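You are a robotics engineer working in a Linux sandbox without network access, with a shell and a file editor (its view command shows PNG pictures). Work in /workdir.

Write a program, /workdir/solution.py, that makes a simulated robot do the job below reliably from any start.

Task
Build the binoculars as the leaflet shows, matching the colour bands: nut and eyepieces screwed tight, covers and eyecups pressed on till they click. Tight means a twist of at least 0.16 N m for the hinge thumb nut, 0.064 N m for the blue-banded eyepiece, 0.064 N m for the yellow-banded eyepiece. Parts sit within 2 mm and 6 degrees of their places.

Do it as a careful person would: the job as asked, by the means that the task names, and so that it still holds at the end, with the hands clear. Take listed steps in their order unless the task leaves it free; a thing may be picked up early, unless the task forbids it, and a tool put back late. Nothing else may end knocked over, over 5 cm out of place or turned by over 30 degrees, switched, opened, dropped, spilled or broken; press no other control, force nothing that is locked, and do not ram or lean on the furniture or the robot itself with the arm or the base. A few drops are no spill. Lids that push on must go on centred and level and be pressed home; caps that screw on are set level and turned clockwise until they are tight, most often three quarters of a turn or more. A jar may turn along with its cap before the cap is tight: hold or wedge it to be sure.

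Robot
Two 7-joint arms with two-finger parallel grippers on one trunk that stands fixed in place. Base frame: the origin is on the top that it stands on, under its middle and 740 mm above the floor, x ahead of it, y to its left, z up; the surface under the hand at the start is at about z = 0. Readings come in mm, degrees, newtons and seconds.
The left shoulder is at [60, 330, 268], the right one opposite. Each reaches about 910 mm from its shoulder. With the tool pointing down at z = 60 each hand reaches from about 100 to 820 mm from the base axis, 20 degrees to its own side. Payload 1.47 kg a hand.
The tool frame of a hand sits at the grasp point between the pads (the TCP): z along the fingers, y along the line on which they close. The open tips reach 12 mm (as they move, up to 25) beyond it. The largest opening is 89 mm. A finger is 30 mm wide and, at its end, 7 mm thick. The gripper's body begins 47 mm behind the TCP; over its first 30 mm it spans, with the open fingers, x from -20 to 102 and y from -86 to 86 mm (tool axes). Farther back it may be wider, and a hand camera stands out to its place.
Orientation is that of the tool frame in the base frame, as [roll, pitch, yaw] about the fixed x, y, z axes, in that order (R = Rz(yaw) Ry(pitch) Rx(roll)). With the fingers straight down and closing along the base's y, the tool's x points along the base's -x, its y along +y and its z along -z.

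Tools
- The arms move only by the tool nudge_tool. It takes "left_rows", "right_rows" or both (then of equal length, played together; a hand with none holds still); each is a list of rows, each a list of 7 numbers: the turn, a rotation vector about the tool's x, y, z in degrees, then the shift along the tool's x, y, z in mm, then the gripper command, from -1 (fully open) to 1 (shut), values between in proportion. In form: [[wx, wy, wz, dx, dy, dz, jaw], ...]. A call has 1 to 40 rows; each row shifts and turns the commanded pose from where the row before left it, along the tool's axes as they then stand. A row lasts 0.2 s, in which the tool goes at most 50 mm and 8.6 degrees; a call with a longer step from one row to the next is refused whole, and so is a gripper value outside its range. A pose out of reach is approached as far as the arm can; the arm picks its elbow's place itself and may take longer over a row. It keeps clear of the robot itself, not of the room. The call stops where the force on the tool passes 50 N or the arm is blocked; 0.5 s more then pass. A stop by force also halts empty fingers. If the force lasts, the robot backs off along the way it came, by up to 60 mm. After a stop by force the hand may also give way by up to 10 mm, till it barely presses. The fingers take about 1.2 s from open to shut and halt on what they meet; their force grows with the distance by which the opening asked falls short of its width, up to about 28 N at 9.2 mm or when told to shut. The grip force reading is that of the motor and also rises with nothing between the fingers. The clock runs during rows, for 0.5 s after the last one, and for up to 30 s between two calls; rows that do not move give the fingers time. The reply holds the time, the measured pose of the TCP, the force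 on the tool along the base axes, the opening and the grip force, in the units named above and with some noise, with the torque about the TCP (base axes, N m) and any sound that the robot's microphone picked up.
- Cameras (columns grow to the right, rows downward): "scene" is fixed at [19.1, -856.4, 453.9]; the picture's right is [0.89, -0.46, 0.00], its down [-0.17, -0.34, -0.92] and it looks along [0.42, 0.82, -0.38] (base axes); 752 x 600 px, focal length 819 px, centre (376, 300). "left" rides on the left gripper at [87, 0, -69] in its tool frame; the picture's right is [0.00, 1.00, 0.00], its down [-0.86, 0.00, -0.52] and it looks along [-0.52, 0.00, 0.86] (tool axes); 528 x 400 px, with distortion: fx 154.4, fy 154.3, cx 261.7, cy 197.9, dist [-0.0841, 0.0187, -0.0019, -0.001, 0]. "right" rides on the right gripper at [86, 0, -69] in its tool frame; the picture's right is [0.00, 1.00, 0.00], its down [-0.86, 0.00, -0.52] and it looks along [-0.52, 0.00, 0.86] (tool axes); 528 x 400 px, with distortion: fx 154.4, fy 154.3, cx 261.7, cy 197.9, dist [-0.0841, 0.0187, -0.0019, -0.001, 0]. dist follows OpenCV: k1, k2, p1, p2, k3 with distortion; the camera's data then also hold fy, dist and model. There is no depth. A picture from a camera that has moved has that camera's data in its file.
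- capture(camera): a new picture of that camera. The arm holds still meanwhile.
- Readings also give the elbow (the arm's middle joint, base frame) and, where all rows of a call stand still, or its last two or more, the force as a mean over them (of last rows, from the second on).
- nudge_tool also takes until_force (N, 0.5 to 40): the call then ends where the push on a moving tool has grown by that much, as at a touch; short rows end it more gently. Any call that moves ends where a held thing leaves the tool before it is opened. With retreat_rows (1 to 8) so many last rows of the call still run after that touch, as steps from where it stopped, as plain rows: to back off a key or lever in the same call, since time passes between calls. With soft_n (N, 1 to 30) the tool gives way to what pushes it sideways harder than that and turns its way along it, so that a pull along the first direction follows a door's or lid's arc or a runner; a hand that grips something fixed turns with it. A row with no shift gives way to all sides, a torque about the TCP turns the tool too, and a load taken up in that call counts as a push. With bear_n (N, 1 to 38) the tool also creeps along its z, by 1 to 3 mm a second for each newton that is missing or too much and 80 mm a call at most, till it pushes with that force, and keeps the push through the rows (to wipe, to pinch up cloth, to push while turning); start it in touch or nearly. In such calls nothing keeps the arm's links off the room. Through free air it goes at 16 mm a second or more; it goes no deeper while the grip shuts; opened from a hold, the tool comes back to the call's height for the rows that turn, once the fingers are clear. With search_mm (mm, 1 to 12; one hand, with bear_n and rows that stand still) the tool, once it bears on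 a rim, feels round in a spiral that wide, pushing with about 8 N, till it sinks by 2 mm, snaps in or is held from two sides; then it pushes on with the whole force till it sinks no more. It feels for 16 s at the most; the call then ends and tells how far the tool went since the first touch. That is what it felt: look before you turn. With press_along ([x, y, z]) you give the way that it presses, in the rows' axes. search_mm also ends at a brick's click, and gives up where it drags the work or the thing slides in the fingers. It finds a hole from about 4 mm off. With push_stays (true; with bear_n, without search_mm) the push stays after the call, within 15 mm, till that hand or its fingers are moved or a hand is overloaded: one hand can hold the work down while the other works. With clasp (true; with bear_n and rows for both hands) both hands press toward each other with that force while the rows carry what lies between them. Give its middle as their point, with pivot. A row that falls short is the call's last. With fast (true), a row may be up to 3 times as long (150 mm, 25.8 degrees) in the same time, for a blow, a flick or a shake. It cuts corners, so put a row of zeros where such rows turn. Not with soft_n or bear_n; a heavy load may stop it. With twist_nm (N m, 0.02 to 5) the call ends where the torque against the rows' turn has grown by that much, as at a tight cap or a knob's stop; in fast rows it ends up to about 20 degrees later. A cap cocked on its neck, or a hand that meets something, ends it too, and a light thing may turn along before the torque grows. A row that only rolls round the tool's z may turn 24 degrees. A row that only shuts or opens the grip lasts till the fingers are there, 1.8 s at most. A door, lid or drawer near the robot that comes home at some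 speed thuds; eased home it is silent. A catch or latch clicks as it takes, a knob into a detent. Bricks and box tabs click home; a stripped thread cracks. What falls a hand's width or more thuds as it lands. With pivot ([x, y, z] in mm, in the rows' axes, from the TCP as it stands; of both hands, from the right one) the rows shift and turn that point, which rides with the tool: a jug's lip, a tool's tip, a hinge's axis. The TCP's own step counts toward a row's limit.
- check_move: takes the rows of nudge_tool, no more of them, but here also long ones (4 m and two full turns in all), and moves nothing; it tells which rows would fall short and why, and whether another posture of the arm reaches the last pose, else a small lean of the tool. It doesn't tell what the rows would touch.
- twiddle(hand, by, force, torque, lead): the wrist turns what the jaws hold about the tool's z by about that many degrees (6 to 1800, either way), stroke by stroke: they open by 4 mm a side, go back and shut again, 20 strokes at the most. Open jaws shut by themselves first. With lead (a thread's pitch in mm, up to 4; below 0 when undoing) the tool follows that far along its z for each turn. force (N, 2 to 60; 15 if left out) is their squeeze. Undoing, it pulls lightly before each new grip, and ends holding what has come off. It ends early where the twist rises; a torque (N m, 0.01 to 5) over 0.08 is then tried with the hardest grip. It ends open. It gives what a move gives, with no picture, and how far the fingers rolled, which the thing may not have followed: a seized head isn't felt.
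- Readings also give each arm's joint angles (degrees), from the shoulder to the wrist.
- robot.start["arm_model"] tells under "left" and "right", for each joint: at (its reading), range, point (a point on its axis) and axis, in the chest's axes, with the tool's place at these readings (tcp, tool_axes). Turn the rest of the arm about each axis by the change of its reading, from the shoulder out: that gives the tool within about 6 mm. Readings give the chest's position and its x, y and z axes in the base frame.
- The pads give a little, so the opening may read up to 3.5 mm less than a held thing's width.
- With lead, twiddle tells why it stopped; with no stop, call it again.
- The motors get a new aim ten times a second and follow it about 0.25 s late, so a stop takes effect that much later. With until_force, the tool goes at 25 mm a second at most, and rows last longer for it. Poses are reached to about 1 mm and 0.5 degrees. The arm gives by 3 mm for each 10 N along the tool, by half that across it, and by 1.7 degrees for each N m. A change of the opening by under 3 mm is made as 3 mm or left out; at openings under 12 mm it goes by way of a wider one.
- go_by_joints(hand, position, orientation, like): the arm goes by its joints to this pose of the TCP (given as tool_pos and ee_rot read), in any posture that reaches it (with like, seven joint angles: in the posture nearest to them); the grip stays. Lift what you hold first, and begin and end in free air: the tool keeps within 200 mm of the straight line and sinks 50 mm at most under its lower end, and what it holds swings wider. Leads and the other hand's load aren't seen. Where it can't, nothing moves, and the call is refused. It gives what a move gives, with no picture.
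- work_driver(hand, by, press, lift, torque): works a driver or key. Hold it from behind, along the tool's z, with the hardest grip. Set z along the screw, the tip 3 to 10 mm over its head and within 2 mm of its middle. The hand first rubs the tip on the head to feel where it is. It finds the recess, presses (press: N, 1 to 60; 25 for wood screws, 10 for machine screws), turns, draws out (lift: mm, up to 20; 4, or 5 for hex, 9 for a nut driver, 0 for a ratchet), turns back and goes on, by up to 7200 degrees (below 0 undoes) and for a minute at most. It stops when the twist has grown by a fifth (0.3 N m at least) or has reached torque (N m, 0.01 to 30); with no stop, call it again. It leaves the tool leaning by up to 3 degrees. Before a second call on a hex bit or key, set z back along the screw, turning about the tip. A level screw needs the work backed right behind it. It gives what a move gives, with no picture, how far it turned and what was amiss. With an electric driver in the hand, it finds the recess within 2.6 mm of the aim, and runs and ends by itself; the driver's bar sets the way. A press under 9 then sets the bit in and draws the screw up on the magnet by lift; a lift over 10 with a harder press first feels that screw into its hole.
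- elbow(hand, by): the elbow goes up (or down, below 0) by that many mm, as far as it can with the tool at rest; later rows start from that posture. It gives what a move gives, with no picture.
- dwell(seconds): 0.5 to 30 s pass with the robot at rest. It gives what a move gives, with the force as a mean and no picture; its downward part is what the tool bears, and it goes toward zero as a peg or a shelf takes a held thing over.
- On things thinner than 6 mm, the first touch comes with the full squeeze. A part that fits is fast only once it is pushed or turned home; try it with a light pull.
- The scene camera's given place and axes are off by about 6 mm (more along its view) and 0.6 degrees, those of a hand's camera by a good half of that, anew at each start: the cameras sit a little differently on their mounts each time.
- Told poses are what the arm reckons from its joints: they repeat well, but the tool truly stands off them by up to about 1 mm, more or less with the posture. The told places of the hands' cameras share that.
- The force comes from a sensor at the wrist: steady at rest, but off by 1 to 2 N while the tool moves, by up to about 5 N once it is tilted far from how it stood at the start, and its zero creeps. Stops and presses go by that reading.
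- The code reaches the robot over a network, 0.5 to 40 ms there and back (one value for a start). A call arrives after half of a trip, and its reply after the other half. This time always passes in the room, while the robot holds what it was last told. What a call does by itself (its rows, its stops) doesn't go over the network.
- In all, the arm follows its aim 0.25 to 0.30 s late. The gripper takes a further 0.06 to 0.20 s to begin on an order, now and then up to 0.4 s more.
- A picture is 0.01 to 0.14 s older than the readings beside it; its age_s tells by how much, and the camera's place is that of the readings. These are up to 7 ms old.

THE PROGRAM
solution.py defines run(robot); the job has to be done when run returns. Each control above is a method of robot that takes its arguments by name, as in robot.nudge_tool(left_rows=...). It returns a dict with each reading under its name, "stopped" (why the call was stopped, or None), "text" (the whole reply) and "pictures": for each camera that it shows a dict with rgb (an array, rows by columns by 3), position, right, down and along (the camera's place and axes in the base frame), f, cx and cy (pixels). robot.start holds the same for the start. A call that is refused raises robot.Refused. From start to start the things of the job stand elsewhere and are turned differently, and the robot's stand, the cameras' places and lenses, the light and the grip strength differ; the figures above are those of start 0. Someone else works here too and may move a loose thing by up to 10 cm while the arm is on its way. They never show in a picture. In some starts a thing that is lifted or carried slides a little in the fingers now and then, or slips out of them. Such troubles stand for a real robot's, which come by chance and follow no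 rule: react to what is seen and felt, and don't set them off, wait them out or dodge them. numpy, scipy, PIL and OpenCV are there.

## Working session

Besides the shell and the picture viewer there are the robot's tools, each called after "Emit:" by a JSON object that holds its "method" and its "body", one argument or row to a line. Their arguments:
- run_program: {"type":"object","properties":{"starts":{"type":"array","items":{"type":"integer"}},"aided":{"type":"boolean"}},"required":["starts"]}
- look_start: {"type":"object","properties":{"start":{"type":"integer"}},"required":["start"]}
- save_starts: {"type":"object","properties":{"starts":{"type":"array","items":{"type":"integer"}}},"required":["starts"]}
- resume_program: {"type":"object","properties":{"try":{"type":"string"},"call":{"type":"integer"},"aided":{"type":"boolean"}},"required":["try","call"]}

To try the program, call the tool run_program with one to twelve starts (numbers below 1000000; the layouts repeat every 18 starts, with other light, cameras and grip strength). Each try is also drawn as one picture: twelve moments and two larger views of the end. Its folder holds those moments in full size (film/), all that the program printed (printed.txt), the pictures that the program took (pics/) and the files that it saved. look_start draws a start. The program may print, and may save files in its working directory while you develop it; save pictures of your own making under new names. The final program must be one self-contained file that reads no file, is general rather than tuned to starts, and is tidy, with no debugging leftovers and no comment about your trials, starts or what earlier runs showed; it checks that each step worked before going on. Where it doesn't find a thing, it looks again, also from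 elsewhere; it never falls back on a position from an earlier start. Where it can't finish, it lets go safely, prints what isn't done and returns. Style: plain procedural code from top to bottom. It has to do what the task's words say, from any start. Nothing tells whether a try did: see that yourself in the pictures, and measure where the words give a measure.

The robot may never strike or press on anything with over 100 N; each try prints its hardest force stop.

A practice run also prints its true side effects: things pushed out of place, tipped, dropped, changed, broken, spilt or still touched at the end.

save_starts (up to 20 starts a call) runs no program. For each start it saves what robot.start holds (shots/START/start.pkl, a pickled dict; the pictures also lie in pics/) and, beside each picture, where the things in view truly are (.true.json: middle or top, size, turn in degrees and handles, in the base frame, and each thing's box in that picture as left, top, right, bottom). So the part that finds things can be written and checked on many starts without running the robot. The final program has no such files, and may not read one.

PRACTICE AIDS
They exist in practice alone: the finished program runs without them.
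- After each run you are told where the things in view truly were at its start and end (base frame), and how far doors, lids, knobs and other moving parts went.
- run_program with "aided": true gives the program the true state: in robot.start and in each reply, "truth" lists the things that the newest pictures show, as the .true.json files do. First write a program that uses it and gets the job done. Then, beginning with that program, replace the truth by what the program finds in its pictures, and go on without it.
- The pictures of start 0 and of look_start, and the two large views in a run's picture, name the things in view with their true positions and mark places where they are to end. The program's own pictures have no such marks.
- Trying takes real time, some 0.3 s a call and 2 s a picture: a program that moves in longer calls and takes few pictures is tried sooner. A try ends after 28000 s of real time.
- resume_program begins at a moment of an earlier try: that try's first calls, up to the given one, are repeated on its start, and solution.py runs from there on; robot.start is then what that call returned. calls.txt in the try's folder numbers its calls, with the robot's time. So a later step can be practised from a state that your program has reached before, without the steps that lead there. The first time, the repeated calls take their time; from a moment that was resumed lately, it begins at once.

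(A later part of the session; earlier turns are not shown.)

```bash
cd /workdir; cat runs/016_start8/log.txt
```

```text
right 0 8.3 [ 249.8 -659.2  320. ] [-40.7 -20.3 -16.2 121.3  -5.7  78.3   5.2] None
left True 19.3 [254.8 173.5 211.2] [  61.8  -48.5  -19.6  156.5  -15.4   71.1 -111.4] None
left True 22.4 [283.  515.1 211.1] [  21.2  -57.5  -48.5  148.2  -39.5   80.6 -122.4] None
left True 24.8 [412.4 340.9 210.3] [  51.8  -33.   -47.4  140.1  -26.2   66.  -114.3] None
left True 28.9 [313.6 415.  209.8] [  8.8 -45.2 -23.8 154.4 -17.7  69.  -12.1] None
left True 31.7 [324.2 120.1 211. ] [ 29.1 -24.9   8.4 143.5   4.2  61.5  34.8] None
left True 33.5 [208.   99.7 210.8] [ 34.9 -42.   19.7 153.4  13.8  67.6  64.8] None
left True 35.9 [194.7  23.  211.3] [ 46.  -27.   18.5 144.2   9.3  61.8  27.9] None
left 0 42.7 [249.8 659.7 318.8] [-40.  -20.1 -16.8 121.1  -5.9  78.3   5.5] None
right True 49.9 [ 253.6 -172.2  212.5] [  33.8  -46.     4.4  156.9    3.7   69.1 -129.6] None
right True 53.0 [ 282.4 -516.3  211.2] [  -4.9  -41.9  -30.4  150.7  -21.3   68.2 -140.3] None
right True 55.2 [ 412.2 -340.3  211.8] [  16.6  -23.   -16.8  141.3   -7.5   60.8 -130.5] None
right True 59.4 [ 314.3 -415.2  210.2] [-17.1 -41.   -1.3 154.7  -0.9  66.3 -27.5] None
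right True 62.0 [ 322.9 -119.8  211. ] [ -0.9 -30.9  35.4 143.1  19.1  64.3  21.8] None
right True 63.6 [208.4 -99.9 211.1] [  9.5 -52.5  39.3 151.9  31.3  75.4  47.5] None
right True 66.0 [195.6 -23.4 210.9] [ 17.3 -35.2  43.1 142.8  25.2  66.9  14.2] None
right True 72.1 [214.9 187.7 132.6] [-47.4 -46.4 105.8 105.5  49.1  67.9 131.6] None
right True 76.1 [128.2  75.1 145.8] [  1.3 -20.7  76.6 135.6  25.8  52.4  60.7] None
right True 80.1 [216.3  13.  131.5] [ 21.4 -13.1  44.  144.2  12.6  45.8 -34.2] None
right True 84.1 [303.  125.  145.7] [  22.    18.3   43.1  113.6  -15.6   53.6 -107.1] None
right 0 91.9 [ 248.2 -657.9  320.5] [-47.2 -20.1 -10.8 121.4  -3.7  78.3   3.8] None
left True 98.0 [216.8  13.7 131. ] [ -9.  -40.9  70.1 145.7  45.   60.  118.7] None
left True 102.0 [129.  124.3 146.3] [ 37.2 -60.4  35.  168.9  32.5  69.5  44.1] None
left True 106.0 [215.8 186.8 130.8] [ 44.  -51.4  -1.6 173.2  -1.5  58.3 -46.2] None
left True 110.0 [302.8  75.2 146. ] [  67.2  -16.8  -20.5  147.6   -8.1   48.8 -127.2] None
left 0 118.8 [249.8 658.7 317.8] [-16.2 -24.8 -35.5 121.2 -14.4  79.8  13.4] None
```

Emit:
{"method": "run_program", "body": {
  "starts": [108,109,110,111,112,113,114,115,116,117,118,119]
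}}

```text
start 108: the program ran to its end; ended at 114 s after 52 calls; force stops 0; side effects: none; picture: runs/017_start108/film.png
truly, at the start (base frame, mm): hinge collar middle [410.0, 177.0, 7.0], turned 132.0 degrees; red hinge ring middle [388.0, -234.0, 5.0], turned -170.0 degrees; mounted prism middle [215.0, 195.0, 10.0], turned -47.0 degrees; bare prism middle [333.0, 180.0, 10.0], turned -53.0 degrees; dioptre ring middle [255.0, 339.0, 5.0], turned 156.0 degrees; mounted prism middle [393.0, -154.0, 10.0], turned 120.0 degrees; bare prism middle [404.0, -423.0, 10.0], turned -170.0 degrees; dioptre ring middle [410.0, -327.0, 5.0], turned -97.0 degrees; hinge thumb nut middle [112.0, -84.0, 7.0], turned -93.0 degrees; blue-banded prism cover middle [407.0, 16.0, 29.0], turned -116.0 degrees; blue-banded eyepiece middle [334.0, -171.0, 12.0], turned 135.0 degrees; rubber eyecup middle [108.0, 204.0, 9.0], turned -23.0 degrees; yellow-banded prism cover middle [277.0, -363.0, 29.0], turned 39.0 degrees; yellow-banded eyepiece middle [182.0, -222.0, 12.0], turned -157.0 degrees; rubber eyecup middle [429.0, -89.0, 9.0], turned 156.0 degrees; binocular body middle [316.0, -50.0, 57.0], turned -90.0 degrees
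truly, at the end (base frame, mm): hinge collar middle [410.0, 177.0, 7.0], turned 132.0 degrees; red hinge ring middle [388.0, -234.0, 5.0], turned -170.0 degrees; mounted prism middle [215.0, 195.0, 10.0], turned -47.0 degrees; bare prism middle [333.0, 180.0, 10.0], turned -53.0 degrees; mounted prism middle [393.0, -154.0, 10.0], turned 120.0 degrees; bare prism middle [404.0, -423.0, 10.0], turned -170.0 degrees; dioptre ring middle [410.0, -327.0, 5.0], turned -97.0 degrees; hinge thumb nut middle [112.0, -84.0, 7.0], turned -93.0 degrees; blue-banded prism cover middle [407.0, 16.0, 29.0], turned -116.0 degrees; blue-banded eyepiece middle [334.0, -171.0, 12.0], turned 135.0 degrees; rubber eyecup middle [108.0, 204.0, 9.0], turned -23.0 degrees; yellow-banded prism cover middle [277.0, -363.0, 29.0], turned 39.0 degrees; yellow-banded eyepiece middle [182.0, -222.0, 12.0], turned -157.0 degrees; rubber eyecup middle [429.0, -89.0, 9.0], turned 156.0 degrees
body [316. -50.   0.]

start 109: the program ran to its end; ended at 111 s after 52 calls; force stops 0; side effects: none; picture: runs/017_start109/film.png
truly, at the start (base frame, mm): hinge collar middle [411.0, 106.0, 7.0], turned -173.0 degrees; red hinge ring middle [243.0, -137.0, 5.0], turned -106.0 degrees; mounted prism middle [230.0, 337.0, 10.0], turned 45.0 degrees; bare prism middle [339.0, 224.0, 10.0], turned 158.0 degrees; dioptre ring middle [451.0, 231.0, 5.0], turned 139.0 degrees; mounted prism middle [169.0, 34.0, 10.0], turned -142.0 degrees; bare prism middle [488.0, -193.0, 10.0], turned -122.0 degrees; dioptre ring middle [182.0, -310.0, 5.0], turned 130.0 degrees; hinge thumb nut middle [297.0, -174.0, 7.0], turned 153.0 degrees; blue-banded prism cover middle [449.0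, 393.0, 29.0], turned 72.0 degrees; blue-banded eyepiece middle [232.0, 123.0, 12.0], turned 79.0 degrees; rubber eyecup middle [405.0, -119.0, 9.0], turned -32.0 degrees; yellow-banded prism cover middle [365.0, -356.0, 29.0], turned 43.0 degrees; yellow-banded eyepiece middle [174.0, -132.0, 12.0], turned -62.0 degrees; rubber eyecup middle [397.0, -37.0, 9.0], turned 160.0 degrees; binocular body middle [316.0, 0.0, 57.0], turned -90.0 degrees
truly, at the end (base frame, mm): hinge collar middle [411.0, 106.0, 7.0], turned -173.0 degrees; red hinge ring middle [243.0, -137.0, 5.0], turned -106.0 degrees; mounted prism middle [230.0, 337.0, 10.0], turned 45.0 degrees; bare prism middle [339.0, 224.0, 10.0], turned 158.0 degrees; dioptre ring middle [451.0, 231.0, 5.0], turned 139.0 degrees; mounted prism middle [169.0, 34.0, 10.0], turned -142.0 degrees; bare prism middle [488.0, -193.0, 10.0], turned -122.0 degrees; dioptre ring middle [182.0, -310.0, 5.0], turned 130.0 degrees; hinge thumb nut middle [297.0, -174.0, 7.0], turned 153.0 degrees; blue-banded prism cover middle [449.0, 393.0, 29.0], turned 72.0 degrees; blue-banded eyepiece middle [232.0, 123.0, 12.0], turned 79.0 degrees; rubber eyecup middle [405.0, -119.0, 9.0], turned -32.0 degrees; yellow-banded prism cover middle [365.0, -356.0, 29.0], turned 43.0 degrees; yellow-banded eyepiece middle [174.0, -132.0, 12.0], turned -62.0 degrees; rubber eyecup middle [397.0, -37.0, 9.0], turned 160.0 degrees
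body [316.   0.   0.]

start 110: the program ran to its end; ended at 111 s after 52 calls; force stops 0; side effects: none; picture: runs/017_start110/film.png
truly, at the start (base frame, mm): hinge collar middle [498.0, 239.0, 7.0], turned 168.0 degrees; red hinge ring middle [434.0, -379.0, 5.0], turned -117.0 degrees; mounted prism middle [332.0, 194.0, 10.0], turned 56.0 degrees; bare prism middle [237.0, -65.0, 10.0], turned -145.0 degrees; dioptre ring middle [305.0, 93.0, 5.0], turned 4.0 degrees; mounted prism middle [217.0, -2.0, 10.0], turned -24.0 degrees; bare prism middle [453.0, -58.0, 10.0], turned -60.0 degrees; dioptre ring middle [308.0, -206.0, 5.0], turned 115.0 degrees; hinge thumb nut middle [374.0, -193.0, 7.0], turned -8.0 degrees; blue-banded prism cover middle [405.0, 63.0, 29.0], turned -146.0 degrees; blue-banded eyepiece middle [352.0, 285.0, 12.0], turned 83.0 degrees; rubber eyecup middle [199.0, 180.0, 9.0], turned -148.0 degrees; yellow-banded prism cover middle [223.0, -202.0, 29.0], turned -123.0 degrees; yellow-banded eyepiece middle [415.0, -149.0, 12.0], turned -6.0 degrees; rubber eyecup middle [265.0, -417.0, 9.0], turned -82.0 degrees; binocular leaflet middle [608.0, -139.0, 133.0], turned -85.0 degrees
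truly, at the end (base frame, mm): hinge collar middle [498.0, 239.0, 7.0], turned 168.0 degrees; red hinge ring middle [434.0, -379.0, 5.0], turned -117.0 degrees; mounted prism middle [332.0, 194.0, 10.0], turned 56.0 degrees; bare prism middle [237.0, -65.0, 10.0], turned -145.0 degrees; dioptre ring middle [305.0, 93.0, 5.0], turned 4.0 degrees; mounted prism middle [217.0, -2.0, 10.0], turned -24.0 degrees; bare prism middle [453.0, -58.0, 10.0], turned -60.0 degrees; dioptre ring middle [308.0, -206.0, 5.0], turned 115.0 degrees; hinge thumb nut middle [374.0, -193.0, 7.0], turned -8.0 degrees; blue-banded prism cover middle [405.0, 63.0, 29.0], turned -146.0 degrees; blue-banded eyepiece middle [352.0, 285.0, 12.0], turned 83.0 degrees; yellow-banded prism cover middle [223.0, -202.0, 29.0], turned -123.0 degrees; yellow-banded eyepiece middle [415.0, -149.0, 12.0], turned -6.0 degrees; rubber eyecup middle [265.0, -417.0, 9.0], turned -82.0 degrees
body [316. -50.   0.]

start 111: the program ran to its end; ended at 110 s after 51 calls; force stops 0; side effects: none; picture: runs/017_start111/film.png
truly, at the start (base frame, mm): hinge collar middle [278.0, 322.0, 7.0], turned -72.0 degrees; red hinge ring middle [255.0, -103.0, 5.0], turned -45.0 degrees; mounted prism middle [306.0, 200.0, 10.0], turned 52.0 degrees; bare prism middle [243.0, -25.0, 10.0], turned -73.0 degrees; dioptre ring middle [417.0, 47.0, 5.0], turned 89.0 degrees; mounted prism middle [411.0, -133.0, 10.0], turned -16.0 degrees; bare prism middle [369.0, 175.0, 10.0], turned -106.0 degrees; dioptre ring middle [312.0, -75.0, 5.0], turned 164.0 degrees; hinge thumb nut middle [444.0, 195.0, 7.0], turned -5.0 degrees; blue-banded prism cover middle [440.0, 297.0, 29.0], turned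 29.0 degrees; blue-banded eyepiece middle [174.0, 345.0, 12.0], turned -127.0 degrees; rubber eyecup middle [332.0, 294.0, 9.0], turned 22.0 degrees; yellow-banded prism cover middle [317.0, -307.0, 29.0], turned -47.0 degrees; yellow-banded eyepiece middle [176.0, 20.0, 12.0], turned -174.0 degrees; rubber eyecup middle [420.0, -239.0, 9.0], turned -68.0 degrees; binocular leaflet middle [636.0, -15.0, 133.0], turned -94.0 degrees
truly, at the end (base frame, mm): hinge collar middle [278.0, 322.0, 7.0], turned -72.0 degrees; red hinge ring middle [255.0, -103.0, 5.0], turned -45.0 degrees; mounted prism middle [306.0, 200.0, 10.0], turned 52.0 degrees; bare prism middle [243.0, -25.0, 10.0], turned -73.0 degrees; dioptre ring middle [417.0, 47.0, 5.0], turned 89.0 degrees; mounted prism middle [411.0, -133.0, 10.0], turned -16.0 degrees; bare prism middle [369.0, 175.0, 10.0], turned -106.0 degrees; dioptre ring middle [312.0, -75.0, 5.0], turned 164.0 degrees; hinge thumb nut middle [444.0, 195.0, 7.0], turned -5.0 degrees; blue-banded prism cover middle [440.0, 297.0, 29.0], turned 29.0 degrees; blue-banded eyepiece middle [174.0, 345.0, 12.0], turned -127.0 degrees; rubber eyecup middle [332.0, 294.0, 9.0], turned 22.0 degrees; yellow-banded prism cover middle [317.0, -307.0, 29.0], turned -47.0 degrees; yellow-banded eyepiece middle [176.0, 20.0, 12.0], turned -174.0 degrees; rubber eyecup middle [420.0, -239.0, 9.0], turned -68.0 degrees; ribbed grip ring middle [355.0, -890.0, 13.0], turned -90.0 degrees
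body [316.  52.   0.]

start 112: the program ran to its end; ended at 111 s after 52 calls; force stops 0; side effects: none; picture: runs/017_start112/film.png
truly, at the start (base frame, mm): hinge collar middle [217.0, -200.0, 7.0], turned 4.0 degrees; red hinge ring middle [405.0, -108.0, 5.0], turned -47.0 degrees; mounted prism middle [463.0, -37.0, 10.0], turned 5.0 degrees; bare prism middle [234.0, 308.0, 10.0], turned 17.0 degrees; dioptre ring middle [162.0, 272.0, 5.0], turned -77.0 degrees; mounted prism middle [149.0, -94.0, 10.0], turned -170.0 degrees; bare prism middle [503.0, -353.0, 10.0], turned 169.0 degrees; dioptre ring middle [238.0, -12.0, 5.0], turned 16.0 degrees; hinge thumb nut middle [234.0, -271.0, 7.0], turned -14.0 degrees; blue-banded prism cover middle [125.0, 93.0, 29.0], turned -156.0 degrees; blue-banded eyepiece middle [386.0, -187.0, 12.0], turned 15.0 degrees; rubber eyecup middle [224.0, 97.0, 9.0], turned 158.0 degrees; yellow-banded prism cover middle [412.0, -277.0, 29.0], turned 27.0 degrees; yellow-banded eyepiece middle [359.0, 121.0, 12.0], turned 90.0 degrees; rubber eyecup middle [327.0, -230.0, 9.0], turned -19.0 degrees; binocular body middle [316.0, -50.0, 57.0], turned -90.0 degrees
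truly, at the end (base frame, mm): hinge collar middle [217.0, -200.0, 7.0], turned 4.0 degrees; red hinge ring middle [405.0, -108.0, 5.0], turned -47.0 degrees; mounted prism middle [463.0, -37.0, 10.0], turned 5.0 degrees; dioptre ring middle [162.0, 272.0, 5.0], turned -77.0 degrees; mounted prism middle [149.0, -94.0, 10.0], turned -170.0 degrees; bare prism middle [503.0, -353.0, 10.0], turned 169.0 degrees; dioptre ring middle [238.0, -12.0, 5.0], turned 16.0 degrees; hinge thumb nut middle [234.0, -271.0, 7.0], turned -14.0 degrees; blue-banded prism cover middle [125.0, 93.0, 29.0], turned -156.0 degrees; blue-banded eyepiece middle [386.0, -187.0, 12.0], turned 15.0 degrees; rubber eyecup middle [224.0, 97.0, 9.0], turned 158.0 degrees; yellow-banded prism cover middle [412.0, -277.0, 29.0], turned 27.0 degrees; yellow-banded eyepiece middle [359.0, 121.0, 12.0], turned 90.0 degrees; rubber eyecup middle [327.0, -230.0, 9.0], turned -19.0 degrees
body [322. -46.   0.]

start 113: the program ran to its end; ended at 111 s after 50 calls; force stops 0; side effects: none; picture: runs/017_start113/film.png
truly, at the start (base frame, mm): hinge collar middle [463.0, -106.0, 7.0], turned 105.0 degrees; red hinge ring middle [375.0, -472.0, 5.0], turned -104.0 degrees; mounted prism middle [523.0, 179.0, 10.0], turned -175.0 degrees; bare prism middle [461.0, -31.0, 10.0], turned 21.0 degrees; dioptre ring middle [408.0, 86.0, 5.0], turned -161.0 degrees; mounted prism middle [280.0, -288.0, 10.0], turned -170.0 degrees; bare prism middle [218.0, -143.0, 10.0], turned -13.0 degrees; dioptre ring middle [320.0, -418.0, 5.0], turned -72.0 degrees; hinge thumb nut middle [478.0, -191.0, 7.0], turned 28.0 degrees; blue-banded prism cover middle [299.0, 189.0,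 29.0], turned -14.0 degrees; blue-banded eyepiece middle [407.0, -160.0, 12.0], turned -32.0 degrees; rubber eyecup middle [225.0, 23.0, 9.0], turned -92.0 degrees; yellow-banded prism cover middle [231.0, -428.0, 29.0], turned -141.0 degrees; yellow-banded eyepiece middle [454.0, 23.0, 12.0], turned 100.0 degrees; rubber eyecup middle [387.0, -363.0, 9.0], turned 30.0 degrees; binocular leaflet middle [616.0, -149.0, 133.0], turned -91.0 degrees
truly, at the end (base frame, mm): hinge collar middle [463.0, -106.0, 7.0], turned 105.0 degrees; red hinge ring middle [375.0, -472.0, 5.0], turned -104.0 degrees; mounted prism middle [523.0, 179.0, 10.0], turned -175.0 degrees; bare prism middle [461.0, -31.0, 10.0], turned 21.0 degrees; dioptre ring middle [408.0, 86.0, 5.0], turned -161.0 degrees; mounted prism middle [280.0, -288.0, 10.0], turned -170.0 degrees; bare prism middle [218.0, -143.0, 10.0], turned -13.0 degrees; dioptre ring middle [320.0, -418.0, 5.0], turned -72.0 degrees; hinge thumb nut middle [478.0, -191.0, 7.0], turned 28.0 degrees; blue-banded prism cover middle [299.0, 189.0, 29.0], turned -14.0 degrees; blue-banded eyepiece middle [407.0, -160.0, 12.0], turned -32.0 degrees; rubber eyecup middle [225.0, 23.0, 9.0], turned -92.0 degrees; yellow-banded prism cover middle [231.0, -428.0, 29.0], turned -141.0 degrees; yellow-banded eyepiece middle [454.0, 23.0, 12.0], turned 100.0 degrees; rubber eyecup middle [387.0, -363.0, 9.0], turned 30.0 degrees
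body [ 316. -100.    0.]

start 114: the program ran to its end; ended at 111 s after 52 calls; force stops 0; side effects: none; picture: runs/017_start114/film.png
truly, at the start (base frame, mm): hinge collar middle [408.0, 288.0, 7.0], turned -179.0 degrees; red hinge ring middle [455.0, -289.0, 5.0], turned -103.0 degrees; mounted prism middle [300.0, 325.0, 10.0], turned 154.0 degrees; bare prism middle [350.0, 247.0, 10.0], turned -68.0 degrees; dioptre ring middle [188.0, 60.0, 5.0], turned -89.0 degrees; mounted prism middle [373.0, -114.0, 10.0], turned -8.0 degrees; bare prism middle [276.0, -259.0, 10.0], turned -37.0 degrees; dioptre ring middle [391.0, -231.0, 5.0], turned 97.0 degrees; hinge thumb nut middle [425.0, -128.0, 7.0], turned 9.0 degrees; blue-banded prism cover middle [76.0, 176.0, 29.0], turned -98.0 degrees; blue-banded eyepiece middle [266.0, 196.0, 12.0], turned 86.0 degrees; rubber eyecup middle [377.0, 24.0, 9.0], turned -148.0 degrees; yellow-banded prism cover middle [193.0, -293.0, 29.0], turned 104.0 degrees; yellow-banded eyepiece middle [152.0, -65.0, 12.0], turned -119.0 degrees; rubber eyecup middle [84.0, -65.0, 9.0], turned -163.0 degrees; binocular body middle [266.0, 0.0, 57.0], turned -90.0 degrees
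truly, at the end (base frame, mm): hinge collar middle [408.0, 288.0, 7.0], turned -179.0 degrees; red hinge ring middle [455.0, -289.0, 5.0], turned -103.0 degrees; mounted prism middle [300.0, 325.0, 10.0], turned 154.0 degrees; bare prism middle [350.0, 247.0, 10.0], turned -68.0 degrees; dioptre ring middle [188.0, 60.0, 5.0], turned -89.0 degrees; mounted prism middle [373.0, -114.0, 10.0], turned -8.0 degrees; bare prism middle [276.0, -259.0, 10.0], turned -37.0 degrees; dioptre ring middle [391.0, -231.0, 5.0], turned 97.0 degrees; hinge thumb nut middle [425.0, -128.0, 7.0], turned 9.0 degrees; blue-banded prism cover middle [76.0, 176.0, 29.0], turned -98.0 degrees; blue-banded eyepiece middle [266.0, 196.0, 12.0], turned 86.0 degrees; rubber eyecup middle [377.0, 24.0, 9.0], turned -148.0 degrees; yellow-banded prism cover middle [193.0, -293.0, 29.0], turned 104.0 degrees; yellow-banded eyepiece middle [152.0, -65.0, 12.0], turned -119.0 degrees; rubber eyecup middle [84.0, -65.0, 9.0], turned -163.0 degrees; ribbed grip ring middle [305.0, -940.0, 13.0], turned -90.0 degrees
body [266.   0.   0.]

start 115: the program ran to its end; ended at 112 s after 52 calls; force stops 0; side effects: none; picture: runs/017_start115/film.png
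truly, at the start (base frame, mm): hinge collar middle [505.0, 273.0, 7.0], turned 122.0 degrees; red hinge ring middle [270.0, -156.0, 5.0], turned -97.0 degrees; mounted prism middle [283.0, 15.0, 10.0], turned 0.0 degrees; bare prism middle [96.0, 28.0, 10.0], turned 149.0 degrees; dioptre ring middle [282.0, 244.0, 5.0], turned 157.0 degrees; mounted prism middle [394.0, -344.0, 10.0], turned -176.0 degrees; bare prism middle [33.0, -168.0, 10.0], turned -109.0 degrees; dioptre ring middle [345.0, -150.0, 5.0], turned 83.0 degrees; hinge thumb nut middle [321.0, 139.0, 7.0], turned -63.0 degrees; blue-banded prism cover middle [201.0, 356.0, 29.0], turned -108.0 degrees; blue-banded eyepiece middle [163.0, 233.0, 12.0], turned 54.0 degrees; rubber eyecup middle [133.0, 159.0, 9.0], turned 153.0 degrees; yellow-banded prism cover middle [339.0, -242.0, 29.0], turned 108.0 degrees; yellow-banded eyepiece middle [119.0, -188.0, 12.0], turned -93.0 degrees; rubber eyecup middle [284.0, -339.0, 9.0], turned 41.0 degrees; binocular leaflet middle [520.0, -66.0, 133.0], turned -96.0 degrees
truly, at the end (base frame, mm): hinge collar middle [505.0, 273.0, 7.0], turned 122.0 degrees; red hinge ring middle [270.0, -156.0, 5.0], turned -97.0 degrees; mounted prism middle [283.0, 15.0, 10.0], turned 0.0 degrees; bare prism middle [96.0, 28.0, 10.0], turned 149.0 degrees; dioptre ring middle [282.0, 244.0, 5.0], turned 157.0 degrees; mounted prism middle [394.0, -344.0, 10.0], turned -176.0 degrees; bare prism middle [33.0, -168.0, 10.0], turned -109.0 degrees; dioptre ring middle [345.0, -150.0, 5.0], turned 83.0 degrees; hinge thumb nut middle [321.0, 139.0, 7.0], turned -63.0 degrees; blue-banded prism cover middle [201.0, 356.0, 29.0], turned -108.0 degrees; blue-banded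 eyepiece middle [163.0, 233.0, 12.0], turned 54.0 degrees; rubber eyecup middle [133.0, 159.0, 9.0], turned 153.0 degrees; yellow-banded prism cover middle [339.0, -242.0, 29.0], turned 108.0 degrees; yellow-banded eyepiece middle [119.0, -188.0, 12.0], turned -93.0 degrees; rubber eyecup middle [284.0, -339.0, 9.0], turned 41.0 degrees; ribbed grip ring middle [255.0, -940.0, 13.0], turned -90.0 degrees
body [218.   2.   0.]

start 116: the program ran to its end; ended at 119 s after 52 calls; force stops 0; side effects: none; picture: runs/017_start116/film.png
truly, at the start (base frame, mm): hinge collar middle [241.0, 367.0, 7.0], turned 144.0 degrees; red hinge ring middle [228.0, -17.0, 5.0], turned -30.0 degrees; mounted prism middle [113.0, 17.0, 10.0], turned 27.0 degrees; bare prism middle [121.0, 166.0, 10.0], turned -69.0 degrees; dioptre ring middle [310.0, 278.0, 5.0], turned -80.0 degrees; mounted prism middle [304.0, 106.0, 10.0], turned 13.0 degrees; bare prism middle [351.0, 197.0, 10.0], turned -46.0 degrees; dioptre ring middle [335.0, -171.0, 5.0], turned -19.0 degrees; hinge thumb nut middle [282.0, -240.0, 7.0], turned -151.0 degrees; blue-banded prism cover middle [206.0, 471.0, 29.0], turned 151.0 degrees; blue-banded eyepiece middle [284.0, 12.0, 12.0], turned -74.0 degrees; rubber eyecup middle [120.0, 81.0, 9.0], turned -80.0 degrees; yellow-banded prism cover middle [138.0, -167.0, 29.0], turned -15.0 degrees; yellow-banded eyepiece middle [292.0, -82.0, 12.0], turned 119.0 degrees; rubber eyecup middle [258.0, -177.0, 9.0], turned -108.0 degrees; sealed swab pack middle [565.0, 500.0, 25.0], turned -82.0 degrees
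truly, at the end (base frame, mm): hinge collar middle [241.0, 367.0, 7.0], turned 144.0 degrees; red hinge ring middle [228.0, -17.0, 5.0], turned -30.0 degrees; mounted prism middle [113.0, 17.0, 10.0], turned 27.0 degrees; bare prism middle [121.0, 166.0, 10.0], turned -69.0 degrees; dioptre ring middle [310.0, 278.0, 5.0], turned -80.0 degrees; mounted prism middle [304.0, 106.0, 10.0], turned 13.0 degrees; bare prism middle [351.0, 197.0, 10.0], turned -46.0 degrees; dioptre ring middle [335.0, -171.0, 5.0], turned -19.0 degrees; hinge thumb nut middle [282.0, -240.0, 7.0], turned -151.0 degrees; blue-banded prism cover middle [206.0, 471.0, 29.0], turned 151.0 degrees; blue-banded eyepiece middle [284.0, 12.0, 12.0], turned -74.0 degrees; rubber eyecup middle [120.0, 81.0, 9.0], turned -80.0 degrees; yellow-banded prism cover middle [138.0, -167.0, 29.0], turned -15.0 degrees; yellow-banded eyepiece middle [292.0, -82.0, 12.0], turned 119.0 degrees; rubber eyecup middle [258.0, -177.0, 9.0], turned -108.0 degrees; ribbed grip ring middle [255.0, -840.0, 13.0], turned -90.0 degrees
body [216. 100.   0.]

start 117: the program ran to its end; ended at 113 s after 52 calls; force stops 0; side effects: none; picture: runs/017_start117/film.png
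truly, at the start (base frame, mm): hinge collar middle [397.0, -233.0, 7.0], turned 164.0 degrees; red hinge ring middle [195.0, -330.0, 5.0], turned -76.0 degrees; mounted prism middle [311.0, 97.0, 10.0], turned -167.0 degrees; bare prism middle [226.0, 92.0, 10.0], turned 89.0 degrees; dioptre ring middle [409.0, 165.0, 5.0], turned -35.0 degrees; mounted prism middle [179.0, -100.0, 10.0], turned -138.0 degrees; bare prism middle [110.0, -47.0, 10.0], turned -157.0 degrees; dioptre ring middle [490.0, -46.0, 5.0], turned -75.0 degrees; hinge thumb nut middle [251.0, -139.0, 7.0], turned 136.0 degrees; blue-banded prism cover middle [188.0, 274.0, 29.0], turned -149.0 degrees; blue-banded eyepiece middle [134.0, 131.0, 12.0], turned 170.0 degrees; rubber eyecup middle [473.0, 53.0, 9.0], turned 100.0 degrees; yellow-banded prism cover middle [482.0, -293.0, 29.0], turned 124.0 degrees; yellow-banded eyepiece middle [206.0, -234.0, 12.0], turned 31.0 degrees; rubber eyecup middle [407.0, -98.0, 9.0], turned -70.0 degrees; binocular leaflet middle [639.0, -17.0, 133.0], turned -91.0 degrees
truly, at the end (base frame, mm): hinge collar middle [397.0, -233.0, 7.0], turned 164.0 degrees; red hinge ring middle [195.0, -330.0, 5.0], turned -76.0 degrees; mounted prism middle [311.0, 97.0, 10.0], turned -167.0 degrees; bare prism middle [226.0, 92.0, 10.0], turned 89.0 degrees; dioptre ring middle [409.0, 165.0, 5.0], turned -35.0 degrees; mounted prism middle [179.0, -100.0, 10.0], turned -138.0 degrees; bare prism middle [110.0, -47.0, 10.0], turned -157.0 degrees; dioptre ring middle [490.0, -46.0, 5.0], turned -75.0 degrees; hinge thumb nut middle [251.0, -139.0, 7.0], turned 136.0 degrees; blue-banded prism cover middle [188.0, 274.0, 29.0], turned -149.0 degrees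; blue-banded eyepiece middle [134.0, 131.0, 12.0], turned 170.0 degrees; rubber eyecup middle [473.0, 53.0, 9.0], turned 100.0 degrees; yellow-banded prism cover middle [482.0, -293.0, 29.0], turned 124.0 degrees; yellow-banded eyepiece middle [206.0, -234.0, 12.0], turned 31.0 degrees; rubber eyecup middle [407.0, -98.0, 9.0], turned -70.0 degrees
body [316. -50.   0.]

start 118: the program ran to its end; ended at 111 s after 52 calls; force stops 0; side effects: none; picture: runs/017_start118/film.png
truly, at the start (base frame, mm): hinge collar middle [355.0, 222.0, 7.0], turned 87.0 degrees; red hinge ring middle [397.0, -86.0, 5.0], turned -21.0 degrees; bare prism middle [394.0, 314.0, 10.0], turned -155.0 degrees; dioptre ring middle [180.0, 250.0, 5.0], turned 123.0 degrees; mounted prism middle [277.0, -208.0, 10.0], turned -49.0 degrees; bare prism middle [493.0, -209.0, 10.0], turned 93.0 degrees; dioptre ring middle [247.0, -92.0, 5.0], turned 20.0 degrees; blue-banded prism cover middle [277.0, 114.0, 29.0], turned 100.0 degrees; blue-banded eyepiece middle [469.0, -89.0, 12.0], turned -20.0 degrees; rubber eyecup middle [472.0, -33.0, 9.0], turned -92.0 degrees; yellow-banded prism cover middle [395.0, -275.0, 29.0], turned 3.0 degrees; yellow-banded eyepiece middle [358.0, 75.0, 12.0], turned 147.0 degrees; rubber eyecup middle [427.0, 74.0, 9.0], turned -95.0 degrees; binocular leaflet middle [635.0, -120.0, 133.0], turned -92.0 degrees; binocular body middle [316.0, -50.0, 57.0], turned -90.0 degrees; sealed swab pack middle [665.0, 350.0, 25.0], turned -82.0 degrees
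truly, at the end (base frame, mm): hinge collar middle [355.0, 222.0, 7.0], turned 87.0 degrees; red hinge ring middle [397.0, -86.0, 5.0], turned -21.0 degrees; mounted prism middle [106.0, 55.0, 10.0], turned -98.0 degrees; bare prism middle [394.0, 314.0, 10.0], turned -155.0 degrees; dioptre ring middle [180.0, 250.0, 5.0], turned 123.0 degrees; mounted prism middle [277.0, -208.0, 10.0], turned -49.0 degrees; bare prism middle [493.0, -209.0, 10.0], turned 93.0 degrees; dioptre ring middle [247.0, -92.0, 5.0], turned 20.0 degrees; hinge thumb nut middle [135.0, -162.0, 7.0], turned -7.0 degrees; blue-banded prism cover middle [277.0, 114.0, 29.0], turned 100.0 degrees; blue-banded eyepiece middle [469.0, -89.0, 12.0], turned -20.0 degrees; rubber eyecup middle [472.0, -33.0, 9.0], turned -92.0 degrees; yellow-banded prism cover middle [395.0, -275.0, 29.0], turned 3.0 degrees; yellow-banded eyepiece middle [358.0, 75.0, 12.0], turned 147.0 degrees; rubber eyecup middle [427.0, 74.0, 9.0], turned -95.0 degrees
body [316. -48.   0.]

start 119: the program ran to its end; ended at 112 s after 52 calls; force stops 0; side effects: none; picture: runs/017_start119/film.png
truly, at the start (base frame, mm): hinge collar middle [339.0, 98.0, 7.0], turned 178.0 degrees; red hinge ring middle [231.0, -319.0, 5.0], turned 1.0 degrees; mounted prism middle [254.0, 182.0, 10.0], turned -36.0 degrees; bare prism middle [48.0, 103.0, 10.0], turned 39.0 degrees; dioptre ring middle [317.0, 330.0, 5.0], turned 166.0 degrees; mounted prism middle [151.0, -51.0, 10.0], turned 74.0 degrees; bare prism middle [229.0, -457.0, 10.0], turned -47.0 degrees; dioptre ring middle [365.0, -415.0, 5.0], turned 144.0 degrees; hinge thumb nut middle [428.0, -90.0, 7.0], turned 127.0 degrees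; blue-banded prism cover middle [448.0, 250.0, 29.0], turned 141.0 degrees; blue-banded eyepiece middle [167.0, 12.0, 12.0], turned -54.0 degrees; rubber eyecup middle [235.0, 82.0, 9.0], turned 172.0 degrees; yellow-banded prism cover middle [329.0, -234.0, 29.0], turned 72.0 degrees; yellow-banded eyepiece middle [342.0, 20.0, 12.0], turned 113.0 degrees; rubber eyecup middle [114.0, -131.0, 9.0], turned 178.0 degrees; binocular body middle [266.0, -50.0, 57.0], turned -90.0 degrees
truly, at the end (base frame, mm): hinge collar middle [339.0, 98.0, 7.0], turned 178.0 degrees; red hinge ring middle [231.0, -319.0, 5.0], turned 1.0 degrees; mounted prism middle [254.0, 182.0, 10.0], turned -36.0 degrees; bare prism middle [48.0, 103.0, 10.0], turned 39.0 degrees; dioptre ring middle [317.0, 330.0, 5.0], turned 166.0 degrees; mounted prism middle [151.0, -51.0, 10.0], turned 74.0 degrees; bare prism middle [229.0, -457.0, 10.0], turned -47.0 degrees; dioptre ring middle [365.0, -415.0, 5.0], turned 144.0 degrees; hinge thumb nut middle [428.0, -90.0, 7.0], turned 127.0 degrees; blue-banded prism cover middle [448.0, 250.0, 29.0], turned 141.0 degrees; blue-banded eyepiece middle [167.0, 12.0, 12.0], turned -54.0 degrees; rubber eyecup middle [235.0, 82.0, 9.0], turned 172.0 degrees; yellow-banded prism cover middle [329.0, -234.0, 29.0], turned 72.0 degrees; yellow-banded eyepiece middle [342.0, 20.0, 12.0], turned 113.0 degrees; rubber eyecup middle [114.0, -131.0, 9.0], turned 178.0 degrees
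body [266. -50.   0.]
```

Emit:
{"method": "run_program", "body": {
  "starts": [120,121,122,123,124,125]
}}

```text
start 120: the program ran to its end; ended at 110 s after 52 calls; force stops 0; side effects: none; picture: runs/018_start120/film.png
truly, at the start (base frame, mm): hinge collar middle [467.0, 139.0, 7.0], turned 158.0 degrees; red hinge ring middle [447.0, -157.0, 5.0], turned 110.0 degrees; mounted prism middle [309.0, 291.0, 10.0], turned 89.0 degrees; bare prism middle [189.0, 261.0, 10.0], turned 160.0 degrees; dioptre ring middle [192.0, 162.0, 5.0], turned 144.0 degrees; mounted prism middle [121.0, 68.0, 10.0], turned 84.0 degrees; bare prism middle [372.0, -55.0, 10.0], turned -77.0 degrees; dioptre ring middle [114.0, -59.0, 5.0], turned -81.0 degrees; hinge thumb nut middle [398.0, 82.0, 7.0], turned -118.0 degrees; blue-banded prism cover middle [341.0, 478.0, 29.0], turned 103.0 degrees; blue-banded eyepiece middle [487.0, 489.0, 12.0], turned 157.0 degrees; rubber eyecup middle [462.0, 264.0, 9.0], turned -2.0 degrees; yellow-banded prism cover middle [180.0, -201.0, 29.0], turned -1.0 degrees; yellow-banded eyepiece middle [501.0, -77.0, 12.0], turned 105.0 degrees; rubber eyecup middle [299.0, -90.0, 9.0], turned 150.0 degrees; binocular leaflet middle [629.0, 182.0, 133.0], turned -86.0 degrees
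truly, at the end (base frame, mm): hinge collar middle [467.0, 139.0, 7.0], turned 158.0 degrees; red hinge ring middle [447.0, -157.0, 5.0], turned 110.0 degrees; mounted prism middle [309.0, 291.0, 10.0], turned 89.0 degrees; bare prism middle [189.0, 261.0, 10.0], turned 160.0 degrees; dioptre ring middle [192.0, 162.0, 5.0], turned 144.0 degrees; mounted prism middle [121.0, 68.0, 10.0], turned 84.0 degrees; bare prism middle [372.0, -55.0, 10.0], turned -77.0 degrees; dioptre ring middle [114.0, -59.0, 5.0], turned -81.0 degrees; hinge thumb nut middle [398.0, 82.0, 7.0], turned -118.0 degrees; blue-banded prism cover middle [341.0, 478.0, 29.0], turned 103.0 degrees; blue-banded eyepiece middle [487.0, 489.0, 12.0], turned 157.0 degrees; rubber eyecup middle [462.0, 264.0, 9.0], turned -2.0 degrees; yellow-banded prism cover middle [180.0, -201.0, 29.0], turned -1.0 degrees; yellow-banded eyepiece middle [501.0, -77.0, 12.0], turned 105.0 degrees; rubber eyecup middle [299.0, -90.0, 9.0], turned 150.0 degrees; ribbed grip ring middle [355.0, -790.0, 13.0], turned -90.0 degrees
body [318. 152.   0.]

start 121: the program ran to its end; ended at 110 s after 52 calls; force stops 0; side effects: none; picture: runs/018_start121/film.png
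truly, at the start (base frame, mm): hinge collar middle [505.0, 243.0, 7.0], turned -115.0 degrees; red hinge ring middle [473.0, 198.0, 5.0], turned 173.0 degrees; mounted prism middle [368.0, 176.0, 10.0], turned 95.0 degrees; bare prism middle [202.0, 162.0, 10.0], turned -153.0 degrees; dioptre ring middle [286.0, 171.0, 5.0], turned -118.0 degrees; mounted prism middle [219.0, 59.0, 10.0], turned -4.0 degrees; bare prism middle [383.0, -175.0, 10.0], turned -79.0 degrees; dioptre ring middle [240.0, -48.0, 5.0], turned -43.0 degrees; hinge thumb nut middle [214.0, -133.0, 7.0], turned 114.0 degrees; blue-banded prism cover middle [432.0, 82.0, 29.0], turned 64.0 degrees; blue-banded eyepiece middle [581.0, 266.0, 12.0], turned -9.0 degrees; rubber eyecup middle [258.0, 370.0, 9.0], turned 155.0 degrees; yellow-banded prism cover middle [461.0, -235.0, 29.0], turned -2.0 degrees; yellow-banded eyepiece middle [454.0, -52.0, 12.0], turned 96.0 degrees; rubber eyecup middle [95.0, -123.0, 9.0], turned 28.0 degrees; binocular body middle [316.0, 50.0, 57.0], turned -90.0 degrees
truly, at the end (base frame, mm): hinge collar middle [505.0, 243.0, 7.0], turned -115.0 degrees; red hinge ring middle [473.0, 198.0, 5.0], turned 173.0 degrees; mounted prism middle [368.0, 176.0, 10.0], turned 95.0 degrees; bare prism middle [202.0, 162.0, 10.0], turned -153.0 degrees; dioptre ring middle [286.0, 171.0, 5.0], turned -118.0 degrees; mounted prism middle [219.0, 59.0, 10.0], turned -4.0 degrees; bare prism middle [383.0, -175.0, 10.0], turned -79.0 degrees; dioptre ring middle [240.0, -48.0, 5.0], turned -43.0 degrees; hinge thumb nut middle [214.0, -133.0, 7.0], turned 114.0 degrees; blue-banded prism cover middle [432.0, 82.0, 29.0], turned 64.0 degrees; blue-banded eyepiece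 middle [581.0, 266.0, 12.0], turned -9.0 degrees; rubber eyecup middle [258.0, 370.0, 9.0], turned 155.0 degrees; yellow-banded prism cover middle [461.0, -235.0, 29.0], turned -2.0 degrees; yellow-banded eyepiece middle [454.0, -52.0, 12.0], turned 96.0 degrees; rubber eyecup middle [95.0, -123.0, 9.0], turned 28.0 degrees; ribbed grip ring middle [355.0, -890.0, 13.0], turned -90.0 degrees
body [316.  50.   0.]

start 122: the program ran to its end; ended at 119 s after 52 calls; force stops 0; side effects: none; picture: runs/018_start122/film.png
truly, at the start (base frame, mm): hinge collar middle [391.0, 149.0, 7.0], turned -24.0 degrees; red hinge ring middle [403.0, -181.0, 5.0], turned 150.0 degrees; mounted prism middle [301.0, 224.0, 10.0], turned -94.0 degrees; bare prism middle [344.0, 329.0, 10.0], turned 34.0 degrees; dioptre ring middle [196.0, 56.0, 5.0], turned 152.0 degrees; mounted prism middle [391.0, 39.0, 10.0], turned 173.0 degrees; bare prism middle [374.0, 98.0, 10.0], turned -82.0 degrees; dioptre ring middle [534.0, -214.0, 5.0], turned 179.0 degrees; hinge thumb nut middle [467.0, -96.0, 7.0], turned 169.0 degrees; blue-banded prism cover middle [256.0, 412.0, 29.0], turned -49.0 degrees; blue-banded eyepiece middle [460.0, 235.0, 12.0], turned 75.0 degrees; rubber eyecup middle [149.0, 168.0, 9.0], turned -43.0 degrees; yellow-banded prism cover middle [206.0, -36.0, 29.0], turned -51.0 degrees; yellow-banded eyepiece middle [385.0, -67.0, 12.0], turned 147.0 degrees; rubber eyecup middle [455.0, 125.0, 9.0], turned 51.0 degrees; binocular leaflet middle [620.0, 36.0, 133.0], turned -87.0 degrees
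truly, at the end (base frame, mm): hinge collar middle [391.0, 149.0, 7.0], turned -24.0 degrees; red hinge ring middle [403.0, -181.0, 5.0], turned 150.0 degrees; mounted prism middle [301.0, 224.0, 10.0], turned -94.0 degrees; bare prism middle [344.0, 329.0, 10.0], turned 34.0 degrees; dioptre ring middle [196.0, 56.0, 5.0], turned 152.0 degrees; mounted prism middle [391.0, 39.0, 10.0], turned 173.0 degrees; bare prism middle [374.0, 98.0, 10.0], turned -82.0 degrees; dioptre ring middle [534.0, -214.0, 5.0], turned 179.0 degrees; hinge thumb nut middle [467.0, -96.0, 7.0], turned 169.0 degrees; blue-banded prism cover middle [256.0, 412.0, 29.0], turned -49.0 degrees; blue-banded eyepiece middle [460.0, 235.0, 12.0], turned 75.0 degrees; rubber eyecup middle [149.0, 168.0, 9.0], turned -43.0 degrees; yellow-banded prism cover middle [206.0, -36.0, 29.0], turned -51.0 degrees; yellow-banded eyepiece middle [385.0, -67.0, 12.0], turned 147.0 degrees; rubber eyecup middle [455.0, 125.0, 9.0], turned 51.0 degrees; ribbed grip ring middle [355.0, -890.0, 13.0], turned -90.0 degrees
body [318.  50.   0.]

start 123: the program ran to its end; ended at 112 s after 52 calls; force stops 0; side effects: none; picture: runs/018_start123/film.png
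truly, at the start (base frame, mm): hinge collar middle [240.0, 219.0, 7.0], turned -105.0 degrees; red hinge ring middle [120.0, 154.0, 5.0], turned 21.0 degrees; mounted prism middle [190.0, 62.0, 10.0], turned -37.0 degrees; bare prism middle [339.0, 93.0, 10.0], turned 34.0 degrees; dioptre ring middle [115.0, 254.0, 5.0], turned -51.0 degrees; mounted prism middle [103.0, -7.0, 10.0], turned -49.0 degrees; bare prism middle [298.0, -111.0, 10.0], turned 10.0 degrees; dioptre ring middle [380.0, -179.0, 5.0], turned 86.0 degrees; hinge thumb nut middle [163.0, -70.0, 7.0], turned 126.0 degrees; blue-banded prism cover middle [334.0, 382.0, 29.0], turned -68.0 degrees; blue-banded eyepiece middle [179.0, -14.0, 12.0], turned -36.0 degrees; rubber eyecup middle [343.0, 186.0, 9.0], turned 142.0 degrees; yellow-banded prism cover middle [376.0, -26.0, 29.0], turned 37.0 degrees; yellow-banded eyepiece middle [309.0, -175.0, 12.0], turned -31.0 degrees; rubber eyecup middle [410.0, 86.0, 9.0], turned -149.0 degrees; binocular leaflet middle [577.0, 111.0, 133.0], turned -84.0 degrees
truly, at the end (base frame, mm): hinge collar middle [240.0, 219.0, 7.0], turned -105.0 degrees; red hinge ring middle [120.0, 154.0, 5.0], turned 21.0 degrees; mounted prism middle [190.0, 62.0, 10.0], turned -37.0 degrees; bare prism middle [339.0, 93.0, 10.0], turned 34.0 degrees; dioptre ring middle [115.0, 254.0, 5.0], turned -51.0 degrees; mounted prism middle [103.0, -7.0, 10.0], turned -49.0 degrees; bare prism middle [298.0, -111.0, 10.0], turned 10.0 degrees; dioptre ring middle [380.0, -179.0, 5.0], turned 86.0 degrees; hinge thumb nut middle [163.0, -70.0, 7.0], turned 126.0 degrees; blue-banded prism cover middle [334.0, 382.0, 29.0], turned -68.0 degrees; blue-banded eyepiece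 middle [179.0, -14.0, 12.0], turned -36.0 degrees; rubber eyecup middle [343.0, 186.0, 9.0], turned 142.0 degrees; yellow-banded prism cover middle [376.0, -26.0, 29.0], turned 37.0 degrees; yellow-banded eyepiece middle [309.0, -175.0, 12.0], turned -31.0 degrees; rubber eyecup middle [410.0, 86.0, 9.0], turned -149.0 degrees; ribbed grip ring middle [305.0, -890.0, 13.0], turned -90.0 degrees
body [266.  50.   0.]

start 124: the program ran to its end; ended at 118 s after 52 calls; force stops 0; side effects: none; picture: runs/018_start124/film.png
truly, at the start (base frame, mm): hinge collar middle [171.0, 252.0, 7.0], turned 169.0 degrees; red hinge ring middle [326.0, 270.0, 5.0], turned 132.0 degrees; mounted prism middle [409.0, 55.0, 10.0], turned -140.0 degrees; bare prism middle [240.0, 230.0, 10.0], turned -2.0 degrees; dioptre ring middle [143.0, 44.0, 5.0], turned -125.0 degrees; mounted prism middle [309.0, -119.0, 10.0], turned 3.0 degrees; bare prism middle [365.0, 123.0, 10.0], turned -148.0 degrees; dioptre ring middle [263.0, -17.0, 5.0], turned 121.0 degrees; hinge thumb nut middle [96.0, -114.0, 7.0], turned -95.0 degrees; blue-banded prism cover middle [99.0, 209.0, 29.0], turned 176.0 degrees; blue-banded eyepiece middle [185.0, 367.0, 12.0], turned -61.0 degrees; rubber eyecup middle [379.0, 339.0, 9.0], turned -52.0 degrees; yellow-banded prism cover middle [202.0, -279.0, 29.0], turned 78.0 degrees; yellow-banded eyepiece middle [368.0, -1.0, 12.0], turned 169.0 degrees; rubber eyecup middle [401.0, -162.0, 9.0], turned 106.0 degrees; binocular leaflet middle [585.0, 97.0, 133.0], turned -94.0 degrees
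truly, at the end (base frame, mm): hinge collar middle [171.0, 252.0, 7.0], turned 169.0 degrees; red hinge ring middle [326.0, 270.0, 5.0], turned 132.0 degrees; mounted prism middle [409.0, 55.0, 10.0], turned -140.0 degrees; bare prism middle [240.0, 230.0, 10.0], turned -2.0 degrees; dioptre ring middle [143.0, 44.0, 5.0], turned -125.0 degrees; mounted prism middle [309.0, -119.0, 10.0], turned 3.0 degrees; bare prism middle [365.0, 123.0, 10.0], turned -148.0 degrees; dioptre ring middle [263.0, -17.0, 5.0], turned 121.0 degrees; hinge thumb nut middle [96.0, -114.0, 7.0], turned -95.0 degrees; blue-banded prism cover middle [99.0, 209.0, 29.0], turned 176.0 degrees; blue-banded eyepiece middle [185.0, 367.0, 12.0], turned -61.0 degrees; rubber eyecup middle [379.0, 339.0, 9.0], turned -52.0 degrees; yellow-banded prism cover middle [202.0, -279.0, 29.0], turned 78.0 degrees; yellow-banded eyepiece middle [368.0, -1.0, 12.0], turned 169.0 degrees; rubber eyecup middle [401.0, -162.0, 9.0], turned 106.0 degrees; ribbed grip ring middle [305.0, -840.0, 13.0], turned -90.0 degrees
body [268. 100.   0.]

start 125: the program ran to its end; ended at 113 s after 52 calls; force stops 0; side effects: none; picture: runs/018_start125/film.png
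truly, at the start (base frame, mm): hinge collar middle [260.0, -54.0, 7.0], turned -160.0 degrees; red hinge ring middle [349.0, 187.0, 5.0], turned 148.0 degrees; mounted prism middle [173.0, -13.0, 10.0], turned -12.0 degrees; bare prism middle [412.0, 164.0, 10.0], turned 62.0 degrees; dioptre ring middle [425.0, -50.0, 5.0], turned 116.0 degrees; mounted prism middle [279.0, -117.0, 10.0], turned 161.0 degrees; bare prism middle [446.0, -195.0, 10.0], turned 106.0 degrees; dioptre ring middle [464.0, -313.0, 5.0], turned 124.0 degrees; hinge thumb nut middle [472.0, 22.0, 7.0], turned -45.0 degrees; blue-banded prism cover middle [553.0, 346.0, 29.0], turned -129.0 degrees; blue-banded eyepiece middle [248.0, 210.0, 12.0], turned 147.0 degrees; rubber eyecup middle [403.0, 396.0, 9.0], turned -133.0 degrees; yellow-banded prism cover middle [315.0, -332.0, 29.0], turned -90.0 degrees; yellow-banded eyepiece middle [200.0, 65.0, 12.0], turned -41.0 degrees; rubber eyecup middle [414.0, 90.0, 9.0], turned -52.0 degrees; binocular body middle [316.0, 50.0, 57.0], turned -90.0 degrees
truly, at the end (base frame, mm): hinge collar middle [260.0, -54.0, 7.0], turned -160.0 degrees; red hinge ring middle [349.0, 187.0, 5.0], turned 148.0 degrees; mounted prism middle [173.0, -13.0, 10.0], turned -12.0 degrees; bare prism middle [412.0, 164.0, 10.0], turned 62.0 degrees; dioptre ring middle [425.0, -50.0, 5.0], turned 116.0 degrees; mounted prism middle [279.0, -117.0, 10.0], turned 161.0 degrees; bare prism middle [446.0, -195.0, 10.0], turned 106.0 degrees; dioptre ring middle [464.0, -313.0, 5.0], turned 124.0 degrees; hinge thumb nut middle [472.0, 22.0, 7.0], turned -45.0 degrees; blue-banded prism cover middle [553.0, 346.0, 29.0], turned -129.0 degrees; blue-banded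 eyepiece middle [248.0, 210.0, 12.0], turned 147.0 degrees; rubber eyecup middle [403.0, 396.0, 9.0], turned -133.0 degrees; yellow-banded prism cover middle [315.0, -332.0, 29.0], turned -90.0 degrees; yellow-banded eyepiece middle [200.0, 65.0, 12.0], turned -41.0 degrees; rubber eyecup middle [414.0, 90.0, 9.0], turned -52.0 degrees; ribbed grip ring middle [355.0, -890.0, 13.0], turned -90.0 degrees
body [316.  50.   0.]
```

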